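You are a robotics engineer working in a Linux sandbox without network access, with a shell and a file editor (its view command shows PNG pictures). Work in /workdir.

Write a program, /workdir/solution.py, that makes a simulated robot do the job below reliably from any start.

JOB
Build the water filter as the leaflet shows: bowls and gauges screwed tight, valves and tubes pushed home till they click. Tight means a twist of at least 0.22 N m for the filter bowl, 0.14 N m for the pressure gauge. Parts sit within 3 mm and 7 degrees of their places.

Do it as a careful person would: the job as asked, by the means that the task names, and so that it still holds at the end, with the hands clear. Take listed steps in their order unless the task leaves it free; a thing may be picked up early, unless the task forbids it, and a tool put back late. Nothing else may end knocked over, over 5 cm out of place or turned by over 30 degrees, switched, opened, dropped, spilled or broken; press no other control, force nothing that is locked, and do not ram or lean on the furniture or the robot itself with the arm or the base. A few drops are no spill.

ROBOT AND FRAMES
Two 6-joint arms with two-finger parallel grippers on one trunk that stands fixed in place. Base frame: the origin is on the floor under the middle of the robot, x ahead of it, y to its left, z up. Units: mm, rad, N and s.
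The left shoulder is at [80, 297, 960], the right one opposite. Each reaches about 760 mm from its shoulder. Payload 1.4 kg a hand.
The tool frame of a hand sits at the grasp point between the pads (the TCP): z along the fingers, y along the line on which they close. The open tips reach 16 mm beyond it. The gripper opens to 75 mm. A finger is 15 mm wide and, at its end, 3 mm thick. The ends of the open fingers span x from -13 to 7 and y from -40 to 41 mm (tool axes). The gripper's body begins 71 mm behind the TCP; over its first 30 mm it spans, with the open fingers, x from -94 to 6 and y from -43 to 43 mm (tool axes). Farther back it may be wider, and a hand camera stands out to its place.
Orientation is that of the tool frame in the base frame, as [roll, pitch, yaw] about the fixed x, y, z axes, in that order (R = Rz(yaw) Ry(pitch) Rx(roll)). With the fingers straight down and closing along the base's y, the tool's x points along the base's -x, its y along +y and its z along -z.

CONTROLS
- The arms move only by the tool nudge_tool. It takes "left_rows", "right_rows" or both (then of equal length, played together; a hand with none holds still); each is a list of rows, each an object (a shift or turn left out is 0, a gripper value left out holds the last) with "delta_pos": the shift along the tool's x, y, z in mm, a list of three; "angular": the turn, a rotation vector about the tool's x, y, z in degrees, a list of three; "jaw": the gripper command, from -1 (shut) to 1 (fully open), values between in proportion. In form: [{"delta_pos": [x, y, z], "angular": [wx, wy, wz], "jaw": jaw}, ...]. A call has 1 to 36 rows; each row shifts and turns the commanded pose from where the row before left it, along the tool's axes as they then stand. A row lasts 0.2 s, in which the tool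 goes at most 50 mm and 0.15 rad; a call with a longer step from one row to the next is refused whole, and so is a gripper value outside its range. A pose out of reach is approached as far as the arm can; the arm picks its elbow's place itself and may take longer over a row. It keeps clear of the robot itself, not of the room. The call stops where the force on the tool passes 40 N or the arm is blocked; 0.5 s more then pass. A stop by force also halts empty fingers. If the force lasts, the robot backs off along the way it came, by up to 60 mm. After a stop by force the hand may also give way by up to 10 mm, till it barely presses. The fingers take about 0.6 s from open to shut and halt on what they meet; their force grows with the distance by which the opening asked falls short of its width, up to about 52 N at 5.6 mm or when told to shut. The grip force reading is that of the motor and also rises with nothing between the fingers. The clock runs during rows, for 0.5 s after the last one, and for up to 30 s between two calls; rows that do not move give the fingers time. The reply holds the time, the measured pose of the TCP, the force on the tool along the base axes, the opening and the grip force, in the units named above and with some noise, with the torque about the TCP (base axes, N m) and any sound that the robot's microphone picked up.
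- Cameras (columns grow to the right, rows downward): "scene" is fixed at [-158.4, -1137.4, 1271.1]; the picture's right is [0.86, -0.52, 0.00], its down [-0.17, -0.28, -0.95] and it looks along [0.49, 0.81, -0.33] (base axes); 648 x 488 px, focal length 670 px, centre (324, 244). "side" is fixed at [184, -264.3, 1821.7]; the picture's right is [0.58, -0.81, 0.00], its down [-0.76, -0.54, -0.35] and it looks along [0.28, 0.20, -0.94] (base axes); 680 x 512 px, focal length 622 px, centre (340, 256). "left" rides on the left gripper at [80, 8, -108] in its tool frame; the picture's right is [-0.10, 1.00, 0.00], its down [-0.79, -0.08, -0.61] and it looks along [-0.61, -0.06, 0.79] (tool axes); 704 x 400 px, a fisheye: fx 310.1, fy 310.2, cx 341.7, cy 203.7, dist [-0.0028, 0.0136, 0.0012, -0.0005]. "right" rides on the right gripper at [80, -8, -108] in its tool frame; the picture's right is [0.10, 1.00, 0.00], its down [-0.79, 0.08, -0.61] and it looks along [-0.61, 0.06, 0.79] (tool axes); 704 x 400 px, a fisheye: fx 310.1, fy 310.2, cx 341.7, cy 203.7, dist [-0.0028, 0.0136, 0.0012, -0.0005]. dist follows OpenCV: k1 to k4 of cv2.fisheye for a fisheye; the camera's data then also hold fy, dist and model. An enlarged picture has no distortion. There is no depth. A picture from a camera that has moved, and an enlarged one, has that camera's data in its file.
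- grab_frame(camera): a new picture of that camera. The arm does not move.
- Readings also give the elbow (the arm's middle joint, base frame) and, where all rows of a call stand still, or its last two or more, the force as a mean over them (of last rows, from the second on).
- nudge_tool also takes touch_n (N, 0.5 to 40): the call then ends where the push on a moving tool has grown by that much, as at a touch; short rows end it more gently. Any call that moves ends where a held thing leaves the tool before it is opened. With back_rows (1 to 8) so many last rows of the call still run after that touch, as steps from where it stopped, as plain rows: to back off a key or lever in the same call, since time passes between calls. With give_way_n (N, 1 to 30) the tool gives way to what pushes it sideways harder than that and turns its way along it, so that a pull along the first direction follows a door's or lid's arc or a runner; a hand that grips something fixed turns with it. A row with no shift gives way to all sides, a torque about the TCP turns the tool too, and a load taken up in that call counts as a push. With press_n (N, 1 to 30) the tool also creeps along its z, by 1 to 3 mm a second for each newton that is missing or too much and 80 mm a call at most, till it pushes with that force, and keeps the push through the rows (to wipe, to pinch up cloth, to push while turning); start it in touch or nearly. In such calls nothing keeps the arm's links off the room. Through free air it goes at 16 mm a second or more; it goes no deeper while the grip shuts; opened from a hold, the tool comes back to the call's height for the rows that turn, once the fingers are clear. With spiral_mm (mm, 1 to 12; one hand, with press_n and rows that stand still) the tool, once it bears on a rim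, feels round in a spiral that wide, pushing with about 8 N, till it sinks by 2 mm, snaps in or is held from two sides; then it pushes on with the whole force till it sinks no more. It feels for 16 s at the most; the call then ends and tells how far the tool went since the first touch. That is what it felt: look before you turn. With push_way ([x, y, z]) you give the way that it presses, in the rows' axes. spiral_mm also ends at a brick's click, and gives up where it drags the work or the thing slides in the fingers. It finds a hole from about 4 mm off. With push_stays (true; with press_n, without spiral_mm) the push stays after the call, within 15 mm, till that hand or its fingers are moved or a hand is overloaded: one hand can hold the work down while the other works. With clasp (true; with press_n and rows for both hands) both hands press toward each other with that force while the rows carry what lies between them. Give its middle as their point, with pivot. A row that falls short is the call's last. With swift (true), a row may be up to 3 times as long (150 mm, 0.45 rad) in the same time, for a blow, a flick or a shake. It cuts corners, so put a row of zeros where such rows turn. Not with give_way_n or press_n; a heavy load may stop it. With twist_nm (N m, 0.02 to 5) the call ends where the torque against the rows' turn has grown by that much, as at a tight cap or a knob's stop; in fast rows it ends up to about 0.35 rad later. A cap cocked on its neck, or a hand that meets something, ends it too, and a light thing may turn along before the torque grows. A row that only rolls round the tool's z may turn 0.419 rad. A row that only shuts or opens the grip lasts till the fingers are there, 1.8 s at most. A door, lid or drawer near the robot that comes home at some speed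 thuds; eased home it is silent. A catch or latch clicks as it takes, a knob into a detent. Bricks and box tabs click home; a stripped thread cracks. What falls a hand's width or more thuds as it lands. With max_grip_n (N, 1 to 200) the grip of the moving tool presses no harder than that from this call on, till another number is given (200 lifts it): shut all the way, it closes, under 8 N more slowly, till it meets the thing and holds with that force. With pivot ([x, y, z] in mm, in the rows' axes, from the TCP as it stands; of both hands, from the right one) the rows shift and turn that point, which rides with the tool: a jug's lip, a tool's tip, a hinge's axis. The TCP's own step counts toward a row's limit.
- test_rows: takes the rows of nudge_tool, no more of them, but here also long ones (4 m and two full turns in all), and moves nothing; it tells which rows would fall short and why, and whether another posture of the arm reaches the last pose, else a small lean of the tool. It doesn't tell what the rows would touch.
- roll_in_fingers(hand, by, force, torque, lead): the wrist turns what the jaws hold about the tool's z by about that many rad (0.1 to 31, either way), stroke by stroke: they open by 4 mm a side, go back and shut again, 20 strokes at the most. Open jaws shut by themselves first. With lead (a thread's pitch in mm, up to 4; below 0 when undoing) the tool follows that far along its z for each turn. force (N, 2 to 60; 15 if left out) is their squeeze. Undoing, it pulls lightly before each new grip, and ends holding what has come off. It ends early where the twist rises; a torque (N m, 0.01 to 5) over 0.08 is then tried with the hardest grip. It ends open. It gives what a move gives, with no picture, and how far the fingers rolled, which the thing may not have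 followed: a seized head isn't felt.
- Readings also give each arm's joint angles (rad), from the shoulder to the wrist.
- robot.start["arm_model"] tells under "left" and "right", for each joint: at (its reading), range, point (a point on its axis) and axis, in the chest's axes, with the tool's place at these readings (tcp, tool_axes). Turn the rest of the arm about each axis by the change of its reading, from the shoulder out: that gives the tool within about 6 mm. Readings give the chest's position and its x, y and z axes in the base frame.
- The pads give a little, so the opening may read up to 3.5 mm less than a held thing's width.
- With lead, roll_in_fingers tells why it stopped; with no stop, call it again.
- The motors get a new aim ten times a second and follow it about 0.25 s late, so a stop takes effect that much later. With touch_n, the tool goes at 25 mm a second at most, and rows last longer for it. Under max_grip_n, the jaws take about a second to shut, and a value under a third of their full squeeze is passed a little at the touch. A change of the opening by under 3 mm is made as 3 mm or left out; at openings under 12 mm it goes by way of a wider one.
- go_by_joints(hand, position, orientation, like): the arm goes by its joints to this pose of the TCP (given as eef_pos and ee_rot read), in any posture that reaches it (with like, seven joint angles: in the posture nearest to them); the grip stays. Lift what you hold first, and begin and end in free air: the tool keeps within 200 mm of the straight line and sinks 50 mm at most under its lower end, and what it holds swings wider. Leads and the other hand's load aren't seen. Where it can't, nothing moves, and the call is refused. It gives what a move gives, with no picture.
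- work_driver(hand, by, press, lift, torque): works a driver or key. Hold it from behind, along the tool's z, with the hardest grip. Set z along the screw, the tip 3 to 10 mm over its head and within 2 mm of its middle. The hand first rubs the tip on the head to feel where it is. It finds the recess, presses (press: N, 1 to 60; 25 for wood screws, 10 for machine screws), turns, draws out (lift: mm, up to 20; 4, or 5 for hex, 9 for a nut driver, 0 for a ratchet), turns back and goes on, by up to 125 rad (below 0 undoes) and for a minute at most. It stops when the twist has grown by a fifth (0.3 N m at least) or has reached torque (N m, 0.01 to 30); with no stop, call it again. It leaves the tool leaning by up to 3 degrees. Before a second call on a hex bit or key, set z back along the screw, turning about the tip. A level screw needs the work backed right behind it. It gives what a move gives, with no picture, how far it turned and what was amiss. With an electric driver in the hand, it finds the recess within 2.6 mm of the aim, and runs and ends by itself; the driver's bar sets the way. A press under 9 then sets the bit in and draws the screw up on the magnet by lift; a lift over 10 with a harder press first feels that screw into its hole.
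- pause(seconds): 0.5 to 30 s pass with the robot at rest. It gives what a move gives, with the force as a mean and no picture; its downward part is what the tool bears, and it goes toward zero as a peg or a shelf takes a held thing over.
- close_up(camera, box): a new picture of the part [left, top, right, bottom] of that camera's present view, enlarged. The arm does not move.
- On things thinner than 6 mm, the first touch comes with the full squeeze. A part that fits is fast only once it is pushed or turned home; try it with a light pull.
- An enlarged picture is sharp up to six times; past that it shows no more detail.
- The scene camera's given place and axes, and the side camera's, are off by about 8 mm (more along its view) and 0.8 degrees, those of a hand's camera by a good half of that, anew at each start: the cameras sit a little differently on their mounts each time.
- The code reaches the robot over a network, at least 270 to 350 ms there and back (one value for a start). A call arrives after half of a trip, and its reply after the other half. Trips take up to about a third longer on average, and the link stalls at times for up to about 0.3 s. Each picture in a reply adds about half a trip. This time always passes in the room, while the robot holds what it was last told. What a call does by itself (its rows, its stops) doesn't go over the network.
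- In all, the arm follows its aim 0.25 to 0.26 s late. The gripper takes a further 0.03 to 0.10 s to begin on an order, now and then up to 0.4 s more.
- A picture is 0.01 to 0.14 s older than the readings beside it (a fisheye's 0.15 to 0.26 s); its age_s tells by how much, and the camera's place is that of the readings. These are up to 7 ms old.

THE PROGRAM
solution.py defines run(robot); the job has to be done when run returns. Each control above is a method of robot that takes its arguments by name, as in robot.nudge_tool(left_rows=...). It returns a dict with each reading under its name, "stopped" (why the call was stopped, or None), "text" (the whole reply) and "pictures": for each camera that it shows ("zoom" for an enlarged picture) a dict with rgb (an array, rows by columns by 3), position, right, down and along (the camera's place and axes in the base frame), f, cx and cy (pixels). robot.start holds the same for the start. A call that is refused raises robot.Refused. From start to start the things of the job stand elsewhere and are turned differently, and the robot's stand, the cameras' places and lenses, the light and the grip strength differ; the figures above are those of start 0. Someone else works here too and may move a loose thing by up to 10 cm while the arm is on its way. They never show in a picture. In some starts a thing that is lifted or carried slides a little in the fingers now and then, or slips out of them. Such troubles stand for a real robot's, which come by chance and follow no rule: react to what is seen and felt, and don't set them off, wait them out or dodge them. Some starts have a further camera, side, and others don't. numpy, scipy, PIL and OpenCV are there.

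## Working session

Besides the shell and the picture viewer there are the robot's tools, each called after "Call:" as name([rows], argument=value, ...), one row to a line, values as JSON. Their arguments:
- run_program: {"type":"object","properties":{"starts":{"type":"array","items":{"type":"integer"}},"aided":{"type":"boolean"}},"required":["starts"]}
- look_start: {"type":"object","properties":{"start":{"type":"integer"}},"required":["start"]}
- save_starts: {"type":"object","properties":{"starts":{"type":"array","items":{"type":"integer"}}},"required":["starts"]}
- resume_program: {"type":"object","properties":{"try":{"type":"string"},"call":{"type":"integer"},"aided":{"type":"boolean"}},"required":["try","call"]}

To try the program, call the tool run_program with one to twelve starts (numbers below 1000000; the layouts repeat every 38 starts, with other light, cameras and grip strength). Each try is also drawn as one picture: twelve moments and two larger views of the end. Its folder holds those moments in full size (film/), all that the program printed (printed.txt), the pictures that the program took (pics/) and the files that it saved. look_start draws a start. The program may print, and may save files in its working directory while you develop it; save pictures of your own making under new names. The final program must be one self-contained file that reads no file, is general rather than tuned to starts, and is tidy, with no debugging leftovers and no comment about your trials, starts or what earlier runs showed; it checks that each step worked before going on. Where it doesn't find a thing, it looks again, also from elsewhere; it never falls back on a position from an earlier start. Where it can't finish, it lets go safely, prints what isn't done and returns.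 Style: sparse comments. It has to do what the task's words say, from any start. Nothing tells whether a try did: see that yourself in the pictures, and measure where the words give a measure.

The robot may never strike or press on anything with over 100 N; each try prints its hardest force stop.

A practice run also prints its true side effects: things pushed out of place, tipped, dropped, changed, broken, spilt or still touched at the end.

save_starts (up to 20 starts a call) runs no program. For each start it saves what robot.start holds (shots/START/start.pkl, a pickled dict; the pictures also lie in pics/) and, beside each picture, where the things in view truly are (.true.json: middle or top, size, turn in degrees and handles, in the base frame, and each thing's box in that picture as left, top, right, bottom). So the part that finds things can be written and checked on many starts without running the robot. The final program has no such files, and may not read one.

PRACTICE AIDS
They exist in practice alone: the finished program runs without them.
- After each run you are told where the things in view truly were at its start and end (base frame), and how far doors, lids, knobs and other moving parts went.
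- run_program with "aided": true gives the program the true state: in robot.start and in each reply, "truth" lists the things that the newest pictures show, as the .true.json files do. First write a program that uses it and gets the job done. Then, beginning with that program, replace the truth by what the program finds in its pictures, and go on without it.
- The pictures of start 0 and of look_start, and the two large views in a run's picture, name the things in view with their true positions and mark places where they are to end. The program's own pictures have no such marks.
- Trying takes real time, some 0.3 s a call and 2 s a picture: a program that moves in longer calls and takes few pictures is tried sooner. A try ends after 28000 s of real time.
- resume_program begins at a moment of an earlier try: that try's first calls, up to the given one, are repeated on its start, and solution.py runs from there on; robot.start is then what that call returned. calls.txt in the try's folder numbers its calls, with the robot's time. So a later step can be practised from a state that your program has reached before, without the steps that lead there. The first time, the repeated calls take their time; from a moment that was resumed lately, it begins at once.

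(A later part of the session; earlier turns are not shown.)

```bash
cd /workdir/dev; cat p2_kin.py p3_things.py
```

```text
# ---------------------------------------------------------------- arm geometry

UPPER, FORE, BEND, WRIST, SHOULDER = 264.0, 252.3, 0.2403, 74.0, 20.0
TOOL = np.array([44.0, 0, 166.4])
# the elbow stays bent: a nearly straight arm aims badly
LOW = np.array([-1.75, -1.5, 0.56, -1.536, -1.53, -2.059])
HIGH = np.array([1.75, 2.0, 3.0, 1.536, 1.53, 2.059])
AXES = np.array([Z, Y, Y, Y, -X, -Z])
MASSES = [(1, 1.47, (0, 0, 130)), (2, 0.98, (0, 0, 125)), (3, 0.47, (-40, 0, 60)), (4, 0.37, (0, 0, 35)), (5, 0.7, (0, 0, 80))]


def chain(base, q):
    """The six joint frames and the tool frame."""
    q = np.moveaxis(np.asarray(q, float), -1, 0)
    links = [rz(q[0]), shift(SHOULDER) @ ry(q[1]), shift(z=UPPER) @ ry(q[2] - BEND), shift(z=FORE) @ ry(q[3] + BEND),
             shift(z=WRIST) @ rx(-q[4]), rz(-q[5]), shift(*TOOL)]
    return list(itertools.accumulate(links, np.matmul, initial=base))[1:]


def solve(base, T):
    """Joint angles for tool poses; out of reach, those of the stretched arm."""
    T = inv(base) @ T
    w = T[..., :3, 3] - T[..., :3, :3] @ TOOL
    q0 = np.arctan2(w[..., 1], w[..., 0])
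    R = rz(-q0) @ T
    pitch = np.arctan2(R[..., 0, 2], R[..., 2, 2]) % (2 * np.pi)
    r, z = norm(w[..., :2]) - SHOULDER - WRIST * np.sin(pitch), w[..., 2] - WRIST * np.cos(pitch)
    elbow = np.arccos(np.clip((r * r + z * z - UPPER ** 2 - FORE ** 2) / (2 * UPPER * FORE), -1, 1))
    q1 = np.arctan2(r, z) - np.arctan2(FORE * np.sin(elbow), UPPER + FORE * np.cos(elbow))
    return np.stack([q0, q1, elbow + BEND, pitch - q1 - elbow - BEND, np.arcsin(np.clip(R[..., 1, 2], -1, 1)),
                     np.arctan2(-R[..., 1, 0], R[..., 1, 1])], -1)


def slack(q):
    """How far the joints are from their limits."""
    return np.minimum(q - LOW, HIGH - q).min(-1)


def weight_torques(frames):
    return np.array([sum(9.81e-3 * m * np.cross(apply(frames[k], c) - F[:3, 3], -Z) @ F[:3, :3] @ AXES[j]
                         for k, m, c in MASSES if k >= j) for j, F in enumerate(frames[:6])])


def aim(heading, tilt, spin=0.0):
    """A tool orientation: fingers down, then tilted toward the heading with the camera underneath."""
    return rz(heading) @ ry(np.pi - tilt) @ rz(spin)


def camera_mount(side):
    along = unit([-80, -8 * side, 104])
    right = unit(np.array([-0.0985 * side, 1, 0]) - along * (along @ [-0.0985 * side, 1, 0]))
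    T = shift(80, 8 * side, -108)
    T[:3, :3] = np.c_[right, np.cross(along, right), along]
    return T


# ---------------------------------------------------------------- the things, in the manifold's frame (z = 0 on the bench)

DECK, NECK_TOP, NOZZLE_TOP, STUB_TOP, STUD_TOP = 30.0, 49.4, 64.5, 49.7, 40.8
NECKS = [(8.5, 80), (8.5, 0), (8.5, -80)]
STUDS = [(29.2, 148), (29.2, -148)]
STUBS = [(-32.7, 148), (-32.7, -148)]

MANIFOLD = Body([box((-55, 55), (-175, 175), (4, DECK), 'white', 0), box((-57.3, 57.3), (-179.5, 179.5), (1, 4), 'steel')]
                + [box((-12, 12), (y, y * 203 / 175), (0, 7), 'steel', 0) for y in (175, -175)]
                + [Rod(20.7, DECK, NECK_TOP, 'white', p) for p in NECKS]
                + [Rod(5.6, NECK_TOP, NOZZLE_TOP - 1.2, 'blue', p) for p in NECKS]
                + [Rod(6.08, DECK, STUB_TOP, 'copper', p) for p in STUBS]
                + [Rod(4.86, DECK, STUD_TOP - 2, 'brass', p) for p in STUDS], np.eye(4))
LEAFLET = Body([Block([(x, y, z) for y in (-210, 210) for x, z in ((0, 0), (150, 261), (152, 260), (3, 0))], 'white')], None,
               [Block([(x, y, z) for y in (-214, 214) for x, z in ((-4, 0), (148, 265), (205, 265), (205, 0))], 'white')])
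WALL = Body([], np.eye(4), [box((BENCH_X[1], 400), (-900, 900), (0, 900), 'any')])
STAND = [box((-150, 40), (-100, 100), (700, 1400), 'any'), box((-150, 190), (-470, 470), (600, 850), 'any'),
         *(Rod(55, 850, 1000, 'any', (60, y)) for y in (300, -300))]
RACK = Body([box((-21, 21), (-124, 124), (0, 5), 'wood', 0)]
            + [box((7 * s, 14.5 * s), (-124, 124), (4, 12), 'wood', 0) for s in (1, -1)])
STUMP = Body([Rod(17, 0, 20, 'wood', seen=0)])
HOLDER = Body([box((-50, 50), (-17, 17), (0, 20), 'wood', 0)])


def level(x, y):
    """The height of the bench, or of the manifold's deck, at a place."""
    return DECK * ((abs(x) < 55) & (abs(y) < 175))


HEADINGS = np.arange(24) * 15 * DEG


class Kind(Body):
    """A sort of part, standing on its z = 0 end.

    rests: poses in which it can be found, the usual one first; probes: (x, y, z, toward the eye, sideways, weight, paint) to spot it by;
    grips: (height, width, tilts in degrees, how far the grasp point stays short of the axis).
    """

    def __init__(self, name, solids, hull, rests, probes, grips, force=200.0, round=True):
        super().__init__(solids, None, hull)
        self.name, self.rests, self.probes, self.force, self.round = name, rests, probes, force, round
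        self.height = max(s.z1 for s in self.hull if isinstance(s, Rod))
        grips = np.array([(h, w, t * DEG, b) for h, w, tilts, b in grips for t in tilts])
        self.levels, self.widths, self.tilts, short = grips.T
        self.grasps = shift(z=self.levels[:, None]) @ aim(HEADINGS, self.tilts[:, None]) @ shift(z=-short[:, None])


def lying(radius, height, roll=0.0, tilt=90.0):
    return shift(z=radius) @ ry(tilt * DEG) @ rz(roll * DEG) @ shift(z=-height / 2)


def disc(r, z, paint, weight=1.0):
    return [(r * np.cos(a), r * np.sin(a), z, 0, 0, weight, paint) for a in np.arange(6) * 60 * DEG]


def flank(r, heights, paint):
    return [(0, 0, z, *probe, paint) for z in heights for probe in ((r, 0, 1), (0, r + 7, -0.4), (0, -r - 7, -0.4))]


def cartridge(name, paint):
    solids = [Rod(17.5, 0, 5.5, 'grey'), Rod(17.5, 5.5, 80, paint), Rod(17.5, 80, 85, 'grey'), Rod(8.75, 84, 85.1, paint)]
    return Kind(name, solids, [Rod(17.5, 0, 85, paint)], [shift(), lying(17.5, 85)],
                flank(17.5, (15, 30, 45, 60, 72), paint) + disc(13, 85, 'grey'),
                [(68, 35, range(-60, 91, 10), 2), (55, 35, range(-90, 91, 15), 2)])


def valve(name, paint):
    solids = [Rod(13, 0, 18, paint), Rod(13, 18, 30, 'nut'), Rod(13, 30, 48, paint),
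              box((-20.2, -17), (-3.4, 3.4), (12.2, 37.8), paint)]
    return Kind(name, solids, [Rod(13, 0, 48, paint), box((-20.5, -12), (-3.6, 3.6), (12, 38), paint)],
                [lying(13, 48, -120), lying(13, 48, 120), shift()], flank(13, (5, 13, 35, 43), paint) + flank(13, [24], 'nut'),
                [(38, 26, range(-60, 71, 10), 5), (42, 26, [*range(-60, 71, 5), -90, 90], 11), (8, 26, range(110, 251, 20), 11)], round=False)


def tube(name, paint):
    return Kind(name, [Rod(6.2, 0, 75, paint)], None, [shift(z=4), lying(6.3, 75)], flank(6.2, (28, 40, 52, 64, 72), paint),
                [(62, 12.5, range(-60, 91, 10), 3), (48, 12.5, range(0, 91, 10), 3), (55, 12.5, range(-70, 91, 20), 11),
                 (55, 12.5, (70, 80, 100, 110), 13), (55, 12.5, (60, 120, 130, 140, 150), 15.5)])


GASKET = Kind('gasket', [Rod(28, 0, 6, 'rubber', bore=21.9)], None, [shift(z=12), shift()], disc(25, 6, 'rubber') + disc(11, 6, 'rubber', -0.7),
              [(3, 56, range(0, 51, 5), 10), (11, 56, range(10, 51, 10), 8)], force=6.0)
CARTRIDGES = [cartridge('sediment cartridge', 'paper'), cartridge('carbon cartridge', 'dark'),
              cartridge('polishing cartridge', 'green')]
BOWL = Kind('bowl', [Rod(28, 0, 15.7, 'blue', bore=22.2), Rod(24, 15.7, 103.5, 'glass', seen=0), Rod(25.9, 103.5, 107.8, 'blue'),
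                     Rod(16.9, 107.8, 127, 'blue')],
            [Rod(28, 0, 15.7, 'blue'), Rod(26, 15.7, 108.5, 'blue'), Rod(17, 108.5, 127, 'blue')], [lying(27, 127), shift()],
            flank(28, (4, 12), 'blue') + flank(17, (114, 123), 'blue') + flank(22, (40, 60, 80), 'glass'),
            [(124, 34, range(-90, 91, 10), 8), (88, 52, range(-100, 101, 10), 3), (64, 52, range(-150, 151, 15), 11),
             (8, 56, range(100, 261, 10), 8)])
GAUGE = Kind('gauge', [Rod(12.2, 0, 14, 'nut'), Rod(18.5, 14, 33.9, 'case', seen=9), Rod(20, 15.5, 32.5, 'case', seen=9),
                       Rod(17.72, 33.95, 34, 'white')], [Rod(13, 0, 14, 'nut'), Rod(20, 14, 34, 'case')],
             [shift(), lying(20, 34), lying(17.9, 34, tilt=59), shift(z=34) @ rx(np.pi)],
             disc(9, 34, 'white') + disc(27, 34, 'white', -0.7) + flank(12, (3, 7, 11), 'nut'),
             [(26, 40, range(-50, 66, 5), 8), (23, 40, range(75, 301, 15), 8), (19, 40, range(110, 251, 10), 11)])
VALVES = [valve('inlet valve', 'red'), valve('outlet valve', 'azure')]
TUBES = [tube('inlet tube', 'red'), tube('outlet tube', 'azure')]


class Part(Body):
    """One loose part; T is None while its place is not known; home is how it last rested, taken and gripped how it lay in the hand."""

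    def __init__(self, kind):
        super().__init__(kind.solids, None, kind.hull)
        self.kind, self.home, self.taken, self.gripped = kind, kind.rests[0], None, None
        self.doubt, self.sure = 0.0, kind.round
        self.fallen = self.askew = self.fast = self.fitted = False


# ---------------------------------------------------------------- the hand

# z, back edge x, inner and outer y beyond the half opening
FINGER = np.array([(16, -5.8, 0, 2.6), (-10.5, -25.8, 0, 7.2), (-55, -72, 4.7, 25.5)])
FRONT = 6.5


@functools.lru_cache(8)
def hand_body(gap):
    def section(z, back, inner, outer):
        return [(FRONT, inner, z), (FRONT, outer, z), (back, inner, z), (back, inner + 2, z)]
    fingers = [Block((np.array(section(*a) + section(*b)) + Y * gap / 2) * [1, s, 1], 'dark')
               for s in (1, -1) for a, b in zip(FINGER, FINGER[1:])]
    return Body(fingers + [box((-94, 6), (-55, 55), (-100, -56), 'dark', 0)])


@functools.lru_cache(32)
def hand_balls(gap, side):
    """Balls (x, y, z, radius) in the tool frame that cover the hand and its camera."""
    balls = []
    for z in (16, 10, 3, -4, -10.5, -22, -33, -44, -55):
        back, inner, outer = (np.interp(-z, -FINGER[:, 0], FINGER[:, k]) for k in (1, 2, 3))
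        for u in np.linspace(0, 1, min(int((FRONT - back) / 8) + 2, 5)):
            for y in (inner, outer + u * (inner + 2 - outer))[:1 if u == 1 else 2]:
                balls += [(FRONT + u * (back - FRONT), s * (gap / 2 + y), z, 0) for s in (1, -1)]
    balls += [(x, s * (gap / 2 + 25), z, 1) for x in np.linspace(-95, FRONT, 9) for z in (-56, -68) for s in (1, -1)]
    balls += [(x, y, -74, 18) for x in (-79, -56, -32, -9) for y in (-36, -12, 12, 36)]
    balls += [(-44, 0, z, 42) for z in (-105, -135, -165)] + [(-85, 0, -166, 36)]
    return np.array(balls + [(80, 8 * side, -108, 21), (88, 8 * side, -119, 21), (45, 0, -108, 14), (15, 0, -105, 18)])


@functools.cache
def part_balls(kind):
    """Points on a part's hull."""
    rings = [(s.r * np.cos(a), s.r * np.sin(a), z, 0) for s in kind.hull if isinstance(s, Rod)
             for z in np.linspace(s.z0, s.z1, int((s.z1 - s.z0) / 25) + 2) for a in np.arange(8) * 45 * DEG]
    return np.array(rings + [(*c, 0) for s in kind.hull if isinstance(s, Block) for c in s.corners])


def clearance(centres, radii, bodies, floor=0.0, far=25.0):
    """For each row of ball centres, the least distance to the bodies and the floor (at most far)."""
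    points, size = centres.reshape(-1, 3), np.broadcast_to(radii, centres.shape[:-1]).ravel()
    gap = np.minimum(points[:, 2] - floor - size, far)
    square, largest = np.einsum('ij,ij->i', points, points), size.max(initial=0)
    for body in bodies:
        c = body.centre
        near = np.flatnonzero(square - 2 * points @ c + c @ c < (body.radius + far + largest) ** 2)
        if len(near):
            gap[near] = np.minimum(gap[near], body.gap(points[near]) - size[near])
    return gap.reshape(centres.shape[:-1]).min(-1)
```

```bash
cd /workdir/dev; cat p4_arm.py
```

```text
# ---------------------------------------------------------------- one arm

BASE, OFFSET, SAG, LASH, PLAY, MOUNT = (slice(6 * k, 6 * k + 6) for k in range(6))
PLAY_SD = np.array([0.09, 0.07, 0.07, 0.12, 0.12, 0.12]) * DEG
FRICTION = np.array([0, 0.12, 0.12, 0.55, 0.42, 0.52]) * DEG
STIFFNESS = np.array([330, 250, 250, 10, 10, 10]) * 1000.0
OPEN = 75.0


def read_pose(reply, name):
    T = shift(*reply[name + '_eef_pos'])
    T[:3, :3] = Rotation.from_euler('xyz', reply[name + '_ee_rot']).as_matrix()
    return T


class Arm:
    """Moves one arm and keeps learning, from its camera, where it truly is.

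    The state x holds the error of the base, joint offsets, sag, backlash, passing play and the camera's mount.
    """

    def __init__(self, robot, name):
        self.robot, self.name, self.side = robot, name, 1 if name == 'left' else -1
        self.nominal, self.mount = shift(60, 300 * self.side, 960), camera_mount(self.side)
        self.lens, self.balance = robot.start['pictures'][name], 1.0
        self.load, self.clicks, self.snags, self.skews = None, 0, [], []
        self.x = np.zeros(36)
        self.x[SAG], self.x[LASH] = np.array([0, 0, 0, 0.35, 0.7, 0]) * DEG, np.array([-0.1, -0.04, 0, 0, -0.04, -0.04]) * DEG
        self.P = np.diag(np.r_[50, 110, 10, np.r_[0.4, 0.4, 4, 1.5, 1.5, 1.5, 3, 3, 3, 0.02, 0.08, 0.08, 0.4, 0.6, 0.6, [0.07] * 6] * DEG,
                               PLAY_SD, 5, 5, 5, [0.6 * DEG] * 3] ** 2)
        self.q, self.lean = solve(self.nominal, read_pose(robot.start, name)), np.zeros(6)
        self.command, self.drift = self.q, 0.0
        self.note(robot.start)

    def note(self, reply):
        self.reply, self.gap = reply, reply[self.name + '_finger_gap']
        self.clicks += any(sound in str(reply.get('heard')) for sound in ('snap', 'click'))
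        self.feel(read_pose(reply, self.name))
        self.squeeze, self.borne = reply[self.name + '_grasp_force'], reply[self.name + '_contact_force'][2]
        if self.load and (self.gap < 5 or 'left the tool' in str(reply.get('stopped')) and self.squeeze < 3):
            part = self.load[0]
            part.home, part.fallen, self.load, self.command = self.T @ self.load[1], True, None, self.q
            raise Trouble(f'the {part.kind.name} slipped out of the fingers')

    def feel(self, T):
        q = solve(self.nominal, T)
        keep = np.ones(36)
        keep[PLAY] = np.exp(-np.minimum(abs(q - self.q), 0.15) / 0.4 - norm(q - self.q) / 0.8)
        self.x, self.P = self.x * keep, self.P * np.outer(keep, keep)
        self.P[PLAY, PLAY] += np.diag((1 - keep[PLAY] ** 2) * PLAY_SD ** 2)
        self.lean = np.clip(self.lean + (q - self.q) / (0.15 * DEG), -1, 1)
        self.q, self.torques = q, weight_torques(chain(self.nominal, q))

    # ---- where it is

    def base(self, x):
        return motion(x[..., BASE]) @ shift(-540, 0, -740) @ self.nominal

    def bias(self, x):
        return x[..., OFFSET] + x[..., PLAY] + x[..., SAG] * self.torques + x[..., LASH] * self.lean

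    def frames(self, q):
        return chain(self.base(self.x), q + self.bias(self.x))

    def joints(self, T):
        return solve(self.base(self.x), T) - self.bias(self.x)

    @property
    def T(self):
        return self.frames(self.q)[-1]

    @property
    def stand(self):
        return Body([], self.base(self.x) @ inv(self.nominal), STAND)

    def eye(self, x):
        return self.mount @ motion(x[..., MOUNT])

    def camera(self, x):
        return chain(self.base(x), self.q + self.bias(x))[-1] @ self.eye(x)

    def seeming(self, camera, believed, pivot, x):
        """How the scene seems moved about the pivot if the state is x, and the derivative of that."""
        d = between(shift(*pivot), believed @ inv(camera(x + 1e-5 * np.eye(37, 36, -1))) @ shift(*pivot))
        return d[0], (d[1:] - d[0]).T / 1e-5

    def doubt(self, view, pivot):
        H = self.seeming(self.camera, view.T, pivot, self.x)[1]
        return H @ self.P @ H.T

    def learn(self, view, pivot, fit, noise, camera=None):
        """Takes in a fit. Returns the share of its pose change that is put down to the noise."""
        camera, x = camera or self.camera, self.x
        for _ in range(3):
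            d, H = self.seeming(camera, view.T, pivot, x)
            K = inv(np.eye(6) + fit.info @ (H @ self.P @ H.T + noise))
            gain = K @ (fit.pull - fit.info @ (d + H @ (self.x - x)))
            x = self.x + self.P @ H.T @ gain
        P = self.P - self.P @ H.T @ K @ fit.info @ H @ self.P
        self.x, self.P, view.T = x, (P + P.T) / 2, camera(x)
        return noise @ gain

    def look(self, points):
        """An enlarged picture that holds these points."""
        p = apply(inv(self.camera(self.x)), points)
        xy = np.clip(p[:, :2] / np.maximum(p[:, 2:], 1), (-1.3, -1.7), (1.3, 0.6))
        middle = np.clip((xy.min(0) + xy.max(0)) / 2, -0.65, 0.65)
        half = np.clip(abs(xy - middle).max(), 0.2, 1.1)
        ends = middle + np.array([[-half, 0], [half, 0]])
        uv = ends * (self.lens['f'] * np.arctan(norm(ends)) / norm(ends))[:, None] + [self.lens['cx'], self.lens['cy']]
        height, width = self.lens['rgb'].shape[:2]
        row = int(np.clip(uv[:, 1].mean(), 16, height - 16))
        box = [int(max(uv[0, 0], 0)), row - 15, int(min(uv[1, 0], width)), row + 15]
        picture = self.robot.close_up(camera=self.name, box=box)['pictures']['zoom']
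        # the picture's place keeps a steady offset from the readings, unless the arm was still moving
        self.skews.append(picture['position'] - (chain(self.nominal, self.q)[-1] @ self.mount)[:3, 3])
        if norm(self.skews[-1] - np.median(self.skews[-7:], 0)) > 1.8:
            self.note(self.robot.pause(seconds=0.5))
            picture = self.robot.close_up(camera=self.name, box=box)['pictures']['zoom']
        return View(picture, self.camera(self.x), self.balance)

    def own(self):
        """What of the arm shows in its pictures."""
        return [hand_body(self.gap).at(self.T)] + ([self.load[0].at(self.T @ self.load[1])] if self.load else [])

    def balls(self, q, gap=None, carried=None):
        """Centres and radii of balls that cover the forearm, the hand and what it carries."""
        F = self.frames(q)
        local = hand_balls(self.gap if gap is None else gap, self.side).copy()
        local[:, 3] += 0.025 * np.maximum(norm(local[:, :3]) - 25, 0)
        if carried:
            points = part_balls(carried[0].kind)
            local = np.vstack([local, np.c_[apply(carried[1], points[:, :3]), points[:, 3]]])
        arm = [apply(F[3], [(0, 0, 0), (0, 0, 40)]), apply(F[2], [(0, 0, z) for z in (60, 130, 190)])]
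        return np.concatenate([apply(F[-1], local[:, :3]), *arm], -2), np.r_[local[:, 3], [50] * 5]

    # ---- moving

    def play(self, path, gap=None, free=True, **options):
        """Sends joint aims as rows. Returns why the call was stopped, if it was."""
        # aims out of reach are drawn in toward the shoulder
        path = path + np.outer(np.maximum(LOW[2] - 0.06 - np.array(path)[:, 2], 0), [0, -0.49, 1, -0.51, 0, 0])
        lead_in = np.linspace(self.command, path[0], int(norm(path[0] - self.command) / 0.15) + 1, endpoint=False)
        poses = chain(self.nominal, [*lead_in, *path])[-1]
        steps = between(np.eye(4), inv(poses[:-1]) @ poses[1:])
        jaw = {} if gap is None else {'jaw': float(np.clip(2 * gap / OPEN - 1, -1, 1))}
        rows = [{'delta_pos': d[:3].tolist(), 'angular': (d[3:] / DEG).tolist(), **jaw} for d in steps]
        before = self.q
        for k in range(0, len(rows), 36):
            self.note(self.robot.nudge_tool(**{self.name + '_rows': rows[k:k + 36]}, **options))
            if self.reply['stopped']:
                self.command, self.drift = self.q, 0.0
                return self.reply['stopped']
        self.command = path[-1]
        if free:
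            # the aim is only known by the lag that friction allows, and each move lands a little at random
            held = np.clip(self.command - self.q, -FRICTION, FRICTION)
            off = self.q + np.where(abs(self.q - before) > 0.3 * DEG, FRICTION * self.lean, held) - self.command
            off *= max(0.5, 1 - 0.4 * DEG / (norm(off) + 1e-9))
            self.command, self.drift = self.command + off, self.drift + off

    def paced(self, waypoints, speed):
        """Joint aims along the waypoints, at most speed mm a row, that lead by the friction's lag."""
        path = np.vstack([np.linspace(a, b, 9)[1:] for a, b in zip([self.q, *waypoints], waypoints)])
        path = np.vstack([self.q, path])
        poses = chain(self.nominal, path)[-1]
        d = between(poses[:-1], poses[1:])
        turned = np.maximum(norm(d[:, 3:]), abs(np.diff(path, axis=0)).max(1))
        s = np.r_[0, np.cumsum(np.maximum(norm(d[:, :3]) / speed, turned / min(0.11, speed / 150)) + 1e-9)]
        ease = min(s[-1], 2.0)
        u = np.arange(int(s[-1] + ease) + 2) / int(s[-1] + ease + 1) * (s[-1] + ease)
        rate = np.minimum(np.minimum(u[1:] + u[:-1], 2 * (s[-1] + ease) - u[1:] - u[:-1]) / (2 * ease), 1)
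        at = np.r_[0, np.cumsum(rate)] / rate.sum() * s[-1]
        aims = np.array([np.interp(at, s, joint) for joint in path.T]).T
        behind = aims[np.maximum(np.arange(1, len(aims)) - 3, 0)]
        return aims[1:] + FRICTION * np.tanh((aims[1:] - behind) / (0.1 * DEG))

    def follow(self, waypoints, speed=36.0, **options):
        aims = self.paced(waypoints, speed)
        return self.play([*aims, aims[-1]], **options)

    def line(self, goal, speed=10.0, **options):
        T = self.T
        d = between(T, goal)
        count = int(norm(d[:3]) / 15 + norm(d[3:]) / 0.1) + 1
        return self.follow([self.joints(moved(T, d * (k + 1) / count)) for k in range(count)], speed, **options)

    def grip(self, force):
        self.play([self.command], 0.0, max_grip_n=force)
        self.play([self.command] * 2)

    def relax(self, gap=None):
        self.play([self.q] * 2, gap)

    def rates(self, q, point):
        """How a point (tool frame) moves and the tool turns with each joint."""
        T = self.frames(q + 1e-4 * np.eye(7, 6, -1))[-1] @ shift(*point)
        return between(T[0], T[1:]) / 1e-4

    def lead(self, q, point, force, twist=0.0):
        """How far the aims must lead the soft joints to bear down on the point and twist clockwise (N m) about it."""
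        return -self.rates(q, point)[:, [2, 5]] @ [force, 1000 * twist] / STIFFNESS

    def twist(self, point):
        """The torque that holds the tool back from turning clockwise about the vertical through the point."""
        lever = -self.T[:3, :3] @ point / 1000
        return (self.reply[self.name + '_torque'] + np.cross(lever, self.reply[self.name + '_contact_force']))[2]

    def hop(self, goal, point, back, **options):
        """Backs off by a vector and comes onto the goal anew, which lands better than a small step does."""
        q = self.joints(goal)
        up = self.joints(shift(*back) @ goal) - q
        swings = abs(up) > FRICTION
        # wrist joints that friction would hold are left alone, and the big joints make up for them
        idle = ~swings & (abs(q - self.q) < 1.5 * FRICTION)
        q = np.where(idle, self.q, q)
        J = self.rates(q, point)[:3, :3]
        q[:3] += np.linalg.solve(J @ J.T + 200 * np.eye(3), J @ apply(goal - self.frames(q)[-1], point))
        lag = np.where(idle, self.command - self.q, FRICTION * np.sign(np.where(swings, -up, q - self.q)))
        # the joints of a stretched arm have farther to go, and get more time
        top, time = q + up + np.where(swings, -lag, lag), max(1.0, abs(up).max() / norm(back) / 0.0035)
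        down = np.linspace(1, 0, int(time * (norm(back) / 3 + 3)))[1:, None] ** 1.5
        aims = [*np.linspace(self.command, top, int(2 * time) + 1)[1:], top, *(q + lag + down * up), q + lag]
        self.feel(chain(self.nominal, q + up)[-1])
        return self.play(aims, **options)

    def ease(self, held_back):
        """Gives up a move that should have been free and has met something."""
        if held_back or self.borne > 14:
            self.command = self.command - self.drift
            self.relax()
            raise Trouble('the hand is held back')

    def settle(self, goal, tolerance, point=(0, 0, 0), rise=9.0):
        """Corrects until that point of the tool is within the tolerance."""
        if norm((self.frames(self.joints(goal))[-1] - goal)[:3, 3]) > 3:
            raise Trouble('the place is out of reach')
        back, last, self.drift = rise * (Z if self.load else -goal[:3, 2]), np.inf, 0.0
        for _ in range(7):
            d = between(self.T @ shift(*point), goal @ shift(*point))
            if norm(d[:3] * [1, 1, 0.6]) < tolerance and norm(d[3:]) < (0.9 + 0.4 * tolerance) * DEG:
                break
            far = norm(d[:3]) > 8 or norm(d[3:]) > 4 * DEG
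            self.ease(norm(d[:3]) > max(10, 0.7 * last) or (self.line(goal) if far else self.hop(goal, point, back)))
            last = norm(d[:3])
```

```bash
cd /workdir/dev; cat p5_bench.py
```

```text
# ---------------------------------------------------------------- finding things and ways

STANDOFF, SPARE = 48.0, 13.0


def blobs(mask, least):
    _, _, stats, centres = cv2.connectedComponentsWithStats(mask.astype(np.uint8))
    return centres[1:][stats[1:, 4] >= least]


def corners(centre, radius):
    return centre + radius * np.vstack([np.eye(3), -np.eye(3)])


def manifold_guesses(view):
    """Poses of the manifold that three evenly spaced blue spots suggest."""
    spots, guesses = view.on_level(blobs(closeness(view.tint, PAINT['blue']) > 0.45, 6), 56.0)[:40], []
    for a, b in itertools.permutations(spots, 2):
        miss = norm(spots - (a + b) / 2).min()
        if 115 < norm(a - b) < 215 and miss < 8 and a[1] - b[1] > abs(a[0] - b[0]):
            yaw = np.arctan2(b[0] - a[0], a[1] - b[1])
            guesses.append((miss + abs(norm(a - b) - 160) / 6, shift(*(a + b)[:2] / 2) @ rz(yaw) @ shift(-NECKS[1][0])))
    return [T for _, T in sorted(guesses, key=lambda g: g[0])[:8]]


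def guesses(view, kind, rests, others, count, fallen):
    """The rest poses at which the picture's colours best suit this kind of part; a fallen one may lie on the manifold."""
    new = view.unexplained(others)
    maps = {p: cv2.GaussianBlur(closeness(view.tint, PAINT[p]) * new, (0, 0), 2) for p in {probe[-1] for probe in kind.probes}}
    anything = cv2.dilate(np.max(list(maps.values()), 0), np.ones((9, 9)))
    x, y = grid(np.arange(BENCH_X[0] + 10, BENCH_X[1] - 10, 5.0), np.arange(BENCH_Y[0] + 15, BENCH_Y[1] - 10, 5.0))
    z, poses, scores = level(x, y) * fallen, [], []
    for rest in rests:
        middle = apply(rest, [0, 0, kind.height / 2])
        p = np.c_[x, y, z] + middle
        uv = view.pixel(p)
        keep = view.shows(uv, 10) & (norm(p - view.T[:3, 3]) < 650)
        if kind is not GASKET:
            keep &= anything[tuple(np.clip(uv, 0, view.size - 1).astype(int).T[::-1])] > 0.4
        keep[keep] = clearance(p[keep, None], 0, others, -10) > 3
        for yaw in np.arange(0, 360, 360 if abs(rest[2, 2]) > 0.7 else 10) * DEG * keep.any():
            T = rz(yaw) @ rest
            side = unit(np.cross(view.T[:3, 3] - p[keep], T[:3, 2]))
            toward, score = np.cross(T[:3, 2], side), 0
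            for *at, ahead, aside, weight, paint in kind.probes:
                uv = view.pixel(p[keep] - middle + apply(T, at) + ahead * toward + aside * side)
                score += weight * view.shows(uv) * maps[paint][tuple(np.clip(uv, 0, view.size - 1).astype(int).T[::-1])]
            best = np.argsort(-score)[:300]
            poses += list(shift(x[keep][best], y[keep][best], z[keep][best]) @ T)
            scores += list(score[best] / sum(max(probe[-2], 0) for probe in kind.probes))
    chosen = []
    for k in np.argsort(scores)[::-1][:3000]:
        if scores[k] < 0.22 or len(chosen) == count:
            break
        here = apply(poses[k], kind.middle)
        if all(norm(apply(T, kind.middle) - here) > 0.6 * kind.radius for T in chosen):
            chosen.append(poses[k])
    return chosen


def looseness(part, T, mm):
    """How a resting part may be off: mostly along the bench, unless it leans on something, and turned if that shows."""
    spin, tilt = 0.01 if part.kind.round and abs(T[2, 2]) > 0.7 else min(1.5 * mm, 10), 0.3 + mm / 15 + 2 * mm * part.askew
    return spread([mm, mm, 0.4 + mm / 15 + mm * part.askew], [tilt, tilt, spin])


def alike(kind, T, eye):
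    """The rest poses that look much like T from the eye."""
    middle = apply(T, [0, 0, kind.height / 2])
    heading = np.arctan2(T[1, 2], T[0, 2])
    if kind is GASKET and not level(*middle[:2]):
        return [shift(*(eye + (middle - eye) * (eye[2] - r[2, 3] - 3) / (eye[2] - middle[2]))[:2]) @ r for r in kind.rests]
    if abs(T[2, 2]) > 0.7:
        return [T] if kind.round else [T @ rz(a) for a in HEADINGS[::2]]
    return [shift(*middle[:2], level(*middle[:2])) @ rz(heading + a) @ rest for rest in kind.rests if abs(rest[2, 2]) < 0.7
            for a in (0, np.pi)[:1 + (kind is BOWL)]]


def weigh(view, body, others, prior, clear=0.5):
    """Fits a body to the picture. Returns how well it is borne out (0 to 1), and the fit."""
    fit = view.fit([body], others, body.centre, prior)
    shown, colour = view.cover(body.at(motion(fit.step, body.centre) @ body.T), others)
    return np.sqrt(fit.share * colour) * min(shown / clear, fit.count / 20, 1) - 0.005 * fit.strain, fit


class Bench:
    """What is known of the bench, and how the arms get about over it."""

    def __init__(self, robot):
        self.robot, self.rng = robot, np.random.default_rng(0)
        self.arms = [Arm(robot, 'left'), Arm(robot, 'right')]
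        self.parts = [Part(k) for k in [GASKET] * 3 + [BOWL] * 3 + VALVES + TUBES + CARTRIDGES[::-1] + [GAUGE] * 2]
        self.leaflet = LEAFLET.at(shift(85))
        self.furniture = [MANIFOLD, self.leaflet]
        self.surveyed = False

    def bodies(self, *leave):
        return self.furniture + [p for p in self.parts if p.T is not None and p not in leave]

    def placed(self, kind):
        return [p for p in self.parts if p.kind is kind and p.T is not None]

    def obstacles(self, arm, *leave):
        other = self.arms[arm is self.arms[0]].frames(self.arms[arm is self.arms[0]].q)
        limbs = [Body([], other[-1], [box((-125, 105), (-65, 65), (-215, 16), 'any')]),
                 Body([], other[2], [Rod(60, 0, FORE + 40, 'any')])]
        return self.bodies(*leave) + limbs + [arm.stand, WALL]

    # ---- ways

    def room(self, arm, q, gap=None):
        unseen = max([p.kind.height for p in self.lost()], default=0.0) if self.surveyed else 130.0
        return clearance(*arm.balls(q, gap, arm.load), self.obstacles(arm), unseen)

    def route(self, arm, goal, gap):
        """Joint waypoints to the goal that keep clear of everything; a load is carried low."""
        ends = np.array([arm.q, goal])
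        tips, tight = arm.frames(ends)[-1][:, :3, 3], self.room(arm, ends, gap) - 1.5

        def clear(a, b):
            q = np.linspace(a, b, int(abs(b - a).max() / 0.04) + 2)
            need = (tight + 0.2 * norm(arm.frames(q)[-1][:, None, :3, 3] - tips)).min(1)
            return all((self.room(arm, q[k::3], gap) >= np.minimum(need[k::3], 22)).all() for k in range(min(3, len(q))))

        way = [goal] if clear(*ends) else self.detour(ends, clear)
        if arm.load:
            way = [q for a, b in zip([arm.q, *way], way) for q in np.linspace(a, b, int(abs(b - a).max() / 0.2) + 2)[1:]]
            for step, k in itertools.product((50, 50, 25, 25, 12), range(len(way) - 1)):
                q = arm.joints(shift(z=-step) @ arm.frames(way[k])[-1])
                if slack(q) > 0.1 and self.room(arm, q[None], gap)[0] > 24 and clear([arm.q, *way][k], q) and clear(q, way[k + 1]):
                    way[k] = q
        return way

    def detour(self, ends, clear):
        for noise in (0.08, 0.25, 0.5):
            raised = np.c_[ends[:, 0], [[-0.25, 1.35, 1.3, 0, 0]] * 2]
            vias = ends + self.rng.uniform(0.1, 1, (24, 2, 1)) * (raised - ends) * self.rng.uniform(0.3, 1, (24, 2, 6))
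            vias = np.clip(vias + self.rng.normal(0, noise, vias.shape), LOW + 0.1, HIGH - 0.1)
            near = [list(itertools.islice((v for v in sorted(vias[:, k], key=lambda v: norm(v - ends[k])) if clear(ends[k], v)), 8))
                    for k in (0, 1)]
            ways = [[a, ends[1]] for a in near[0]] + [[ends[0], b] for b in near[1]] + [[a, b] for a in near[0] for b in near[1]]
            for a, b in sorted(ways, key=lambda w: norm(np.diff([ends[0], *w, ends[1]], axis=0)).sum()):
                if clear(a, b):
                    return [a, b, ends[1]]
        raise Trouble('no free way')

    def travel(self, arm, goal, gap=None):
        """Moves to joint angles; the fingers take the given opening on the way."""
        way = self.route(arm, goal, None if gap is None else max(gap, arm.gap))
        if arm.follow(way, 11.0 if arm.load else 36.0, gap=gap):
            raise Trouble('the arm met something on its way')

    def back_off(self, arm):
        """Takes an empty hand out of a tight place, each time by the roomiest straight way."""
        arm.relax(min(arm.gap + SPARE * (arm.squeeze > 3), OPEN))
        for _ in range(3):
            if self.room(arm, arm.q[None])[0] > 18:
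                return
            back = -arm.T[:3, 2]
            ways = unit(np.vstack([back, Z, back + Z + self.rng.normal(0, 0.8, (40, 3))]))
            q = arm.joints(shift(*np.multiply.outer(ways.T, [6, 14, 26, 40])) @ arm.T)
            worth = self.room(arm, q).mean(1) + 3 * ways @ back + self.rng.normal(0, 0.5, len(ways)) - 99 * (slack(q).min(1) < 0.03)
            arm.follow(list(q[np.argmax(worth)]), 10.0)

    def rest_pose(self, arm):
        return np.array([0.75 * arm.side, -0.3, 1.6, 1.35, 0, 0])

    def use(self, arm):
        """Takes the other arm out of the way."""
        other = self.arms[arm is self.arms[0]]
        if abs(other.q - self.rest_pose(other)).max() > 0.1:
            self.travel(other, self.rest_pose(other))

    def face(self, arm, target, distance, whim=0.3):
        """Moves to a pose from which the camera has a free view of the target; whim makes it vary."""
        self.use(arm)
        n, rand = 500, self.rng.uniform
        out = target - arm.base(arm.x)[:3, 3]
        T = aim(np.arctan2(out[1], out[0]) + rand(-1, 1, n), rand(-0.2, 1.0, n), rand(-1.2, 1.2, n))
        sight = (T @ arm.mount @ rx(rand(0.2, 0.5, n)))[:, :3, 2]
        eyes = target - sight * distance * rand(0.9, 1.3, (n, 1))
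        T[:, :3, 3] = eyes - T[:, :3, :3] @ arm.mount[:3, 3]
        q = arm.joints(T)
        cost = 2 * sight[:, 2] + 0.15 * norm(q - arm.q) + norm(eyes - target) / distance + rand(0, whim, n)
        cost[(slack(q) < 0.15) | (sight[:, 2] > -0.4)] = np.inf
        for k in np.argsort(cost)[:min(60, np.isfinite(cost).sum())]:
            if self.room(arm, q[k:k + 1], OPEN)[0] > 24 and cast(eyes[k], sight[k:k + 1], self.bodies())[0] > norm(eyes[k] - target) - 70:
                return self.travel(arm, q[k])
        raise Trouble('no place to look from')

    # ---- seeing

    def fix(self, arm, view, pivot):
        """Corrects the arm's pose by what the picture shows of the manifold."""
        marks = [MANIFOLD] + [p for p in self.parts if p.fitted and p.kind in [BOWL, *VALVES]]
        others = [b for b in self.bodies() if b not in marks] + arm.own()
        fit = view.fit(marks, others, pivot, 2 * arm.doubt(view, pivot) + spread(1, 0.2))
        if fit.share < 0.45 or fit.count < 25:
            return False
        arm.learn(view, pivot, fit, spread(0.25, 0.08))
        return True

    def around(self, arm, part, T):
        """What may hide the part or lie behind it; a tube stands in something."""
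        foot = [STUMP.at(shift(*T[:2, 3]))] if part.kind in TUBES and T[2, 2] > 0.7 and T[2, 3] > 2 else []
        return self.bodies(part) + arm.own() + foot

    def see(self, arm, view, part, poses, least=0.5, clear=0.4):
        """Takes the best of these poses for the part, if the picture bears it out."""
        fits = []
        for T in poses:
            pivot, noise = apply(T, part.middle), looseness(part, T, part.doubt)
            prior = 2 * arm.doubt(view, pivot) + noise + spread(1.0, 0.5)
            worth, fit = weigh(view, part.at(T), self.around(arm, part, T), prior, clear)
            if worth > least and all(norm(p.centre - pivot - fit.step[:3]) > 10 for p in self.placed(part.kind) if p is not part):
                fits.append((worth * fit.count ** 0.3, fit, T, pivot, noise))
        if fits:
            _, fit, T, pivot, noise = max(fits, key=lambda f: f[0])
            part.T = motion(arm.learn(view, pivot, fit, noise + spread(0.5, 0.5)), pivot) @ T
            part.T = self.right_way(view, part, part.T, self.around(arm, part, T))
        return bool(fits)

    def vacant(self, p):
        inside = BENCH_X[0] + 5 < p[0] < BENCH_X[1] and abs(p[1]) < BENCH_Y[1] - 10
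        return inside and all(body.gap(p) > -2 for body in self.bodies())

    def right_way(self, view, part, T, others):
        """Tells a valve's ends apart by its lever, which reaches farther toward the upper one."""
        if part.sure:
            return T
        ways = [T, T @ shift(z=part.kind.height) @ rx(np.pi)]
        scores = [view.agreement(part.at(way), others)[1] + 4 * (way[2, 1] < -0.3 or way[2, 2] > 0.7) for way in ways]
        part.sure = abs(scores[0] - scores[1]) > 12
        return ways[np.argmax(scores)]

    def first_sight(self, arm):
        """Finds the manifold with this arm's camera, and the camera's colour balance."""
        view = arm.look(corners(np.zeros(3), 400))
        pixels = view.rgb[::4, ::4].reshape(-1, 3)
        bright = pixels[np.argsort(-pixels.min(1))[:len(pixels) // 25]]
        view.recolour(170 / np.median(bright, 0))
        fits = [(view.fit([MANIFOLD.at(T)], [LEAFLET.at(T @ shift(85))] + arm.own(), T[:3, 3], spread(18, 4)), T)
                for T in manifold_guesses(view)]
        fit, T = max(fits, key=lambda f: f[0].count * f[0].share, default=(Fit(), None))
        if fit.share < 0.5 or fit.count < 40:
            return False
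        step, info = between(np.eye(4), motion(fit.step, T[:3, 3]) @ T), inv(spread(4, 1))
        arm.learn(view, np.zeros(3), Fit(step, info=info, pull=info @ step), spread(1, 0.2))
        uv = view.pixel([(-40, y, DECK) for y in range(-120, 121, 8)])
        arm.balance = view.balance * 182 / np.quantile(sample(view.rgb, uv[None])[0], 0.6, 0)
        return True

    def see_fingers(self, arm, view):
        tool = copy.copy(view)
        tool.T, tool.ground = arm.eye(arm.x), 'any'
        H = arm.seeming(arm.eye, tool.T, np.zeros(3), arm.x)[1]
        fit = tool.fit([hand_body(arm.gap).at(np.eye(4))], [], np.zeros(3), 2 * H @ arm.P @ H.T + spread(0.7, 0.2))
        if fit.share > 0.5:
            arm.learn(tool, np.zeros(3), fit, spread(0.8, 1.0), arm.eye)
            view.T = arm.camera(arm.x)
        return fit.share > 0.5

    def calibrate(self, arm):
        self.use(arm)
        for heading, shoulder in [(-0.55, -0.3), (-0.3, -0.45), (-0.85, -0.4), (-0.5, 0.0), (0.0, -0.5)]:
            self.travel(arm, np.array([heading * arm.side, shoulder, 1.35 - shoulder, 1.4, 0, 0]), OPEN)
            if self.first_sight(arm):
                break
        else:
            raise Trouble('the manifold is not to be seen')
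        fixes = fingers = 0
        for _ in range(14):
            with contextlib.suppress(Trouble):
                self.face(arm, np.array([0, self.rng.uniform(-60, 60), 30]), 300, 3.0)
            view = arm.look(np.vstack([corners(np.zeros(3), 130), corners(arm.T[:3, 3], 45)]))
            fingers += self.see_fingers(arm, view)
            fixes += self.fix(arm, view, np.zeros(3))
            if fixes >= 6 and fingers >= 2:
                break
        if fixes < 4:
            raise Trouble('the manifold is not seen well enough')
        self.see_leaflet(arm, arm.look(np.array([(60, -260, 0), (60, 260, 0), (170, 0, 130)])))

    def search(self, arm, view, least, thorough):
        """Looks for the lost parts in a wide picture, and makes sure of each in an enlarged one."""
        eye = view.T[:3, 3]
        for kind in dict.fromkeys(p.kind for p in self.lost()):
            missing, found = [p for p in self.lost() if p.kind is kind], []
            fallen = any(p.fallen for p in missing)
            usual = [r for r in kind.rests if fallen or any(abs(r[2, 2] - p.home[2, 2]) < 0.3 for p in missing)]
            for part in missing:
                part.askew = fallen and thorough
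            for guess in guesses(view, kind, kind.rests if thorough else usual, self.bodies() + arm.own(), len(missing) + 2, fallen):
                for T in alike(kind, guess, eye) if kind is BOWL else [guess]:
                    pivot = apply(T, kind.middle)
                    prior = arm.doubt(view, pivot) + looseness(part, T, 7)
                    worth, fit = weigh(view, kind.at(T), self.around(arm, part, T), prior, least + 0.2)
                    odd = 0.12 * all(abs(T[2, 2] - r[2, 2]) > 0.3 for r in usual)
                    found.append((worth - odd, least + odd, motion(fit.step * (part.askew or [1, 1, 0, 0, 0, 1]), pivot) @ T))
            for worth, needed, T in sorted(found, key=lambda f: -f[0]):
                if missing and worth > least - 0.1 and self.vacant(apply(T, kind.middle)):
                    missing[0].doubt, missing[0].sure = 5.0, kind.round
                    closer = arm.look(corners(apply(T, kind.middle), 1.2 * kind.radius + 15))
                    if self.see(arm, closer, missing[0], [T] * part.askew + alike(kind, T, eye), needed, least + 0.2):
                        missing.pop(0)

    def review(self, arm, view):
        """Forgets loose parts that should show plainly in the picture and do not."""
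        for part in self.parts:
            if part.T is not None and not part.fitted and norm(part.centre - view.T[:3, 3]) < 420:
                others = self.around(arm, part, part.T)
                if view.cover(part, others)[0] > 0.8:
                    prior = 2 * arm.doubt(view, part.centre) + looseness(part, part.T, 5)
                    if weigh(view, part, others, prior)[0] < 0.3:
                        part.home, part.T = part.T, None

    def lost(self):
        return [p for p in self.parts if p.T is None and not any(arm.load and arm.load[0] is p for arm in self.arms)]

    def survey(self):
        """Looks over the bench until every part is found."""
        places = np.array([(x, y * s, 20) for s in (1, -1) for x, y in ((-120, 110), (-130, 380), (110, 390))], float)
        if self.surveyed and self.lost():
            near = self.lost()[0].home[:3, 3]
            places = np.vstack([[*near[:2], 20], places[np.argsort(norm(places - near))]])
        for turn, place in itertools.product(range(4), places):
            if not self.lost():
                break
            arm = self.arms[int(place[1] < 0)]
            with contextlib.suppress(Trouble):
                self.face(arm, place, 360 - 30 * turn, 0.3 + turn)
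                view = arm.look(corners(place, 220))
                self.review(arm, view)
                self.search(arm, view, max(0.62 - 0.05 * turn, 0.5), turn > 0)

    def find_furniture(self):
        """Places the rack under the gaskets and the holder round the tubes."""
        for body, kinds, across in ((RACK, [GASKET], 90), (HOLDER, TUBES, 0)):
            spots = [p.T[:3, 3] for p in self.parts if p.kind in kinds and p.T is not None and p.T[2, 3] > 2]
            if len(spots) > 1:
                a, b = max(itertools.combinations(spots, 2), key=lambda ends: norm(ends[0] - ends[1]))
                self.furniture.append(body.at(shift(*(a + b)[:2] / 2) @ rz(np.arctan2(b[1] - a[1], b[0] - a[0]) + across * DEG)))

    def see_leaflet(self, arm, view):
        pivot = self.leaflet.T[:3, 3]
        fit = view.fit([self.leaflet], [MANIFOLD] + arm.own(), pivot, spread([6, 20, 0.3], [0.1, 0.1, 2]))
        if fit.share > 0.5 and fit.count > 25:
            self.leaflet.T = motion(fit.step * [1, 1, 0, 0, 0, 1], pivot) @ self.leaflet.T
```

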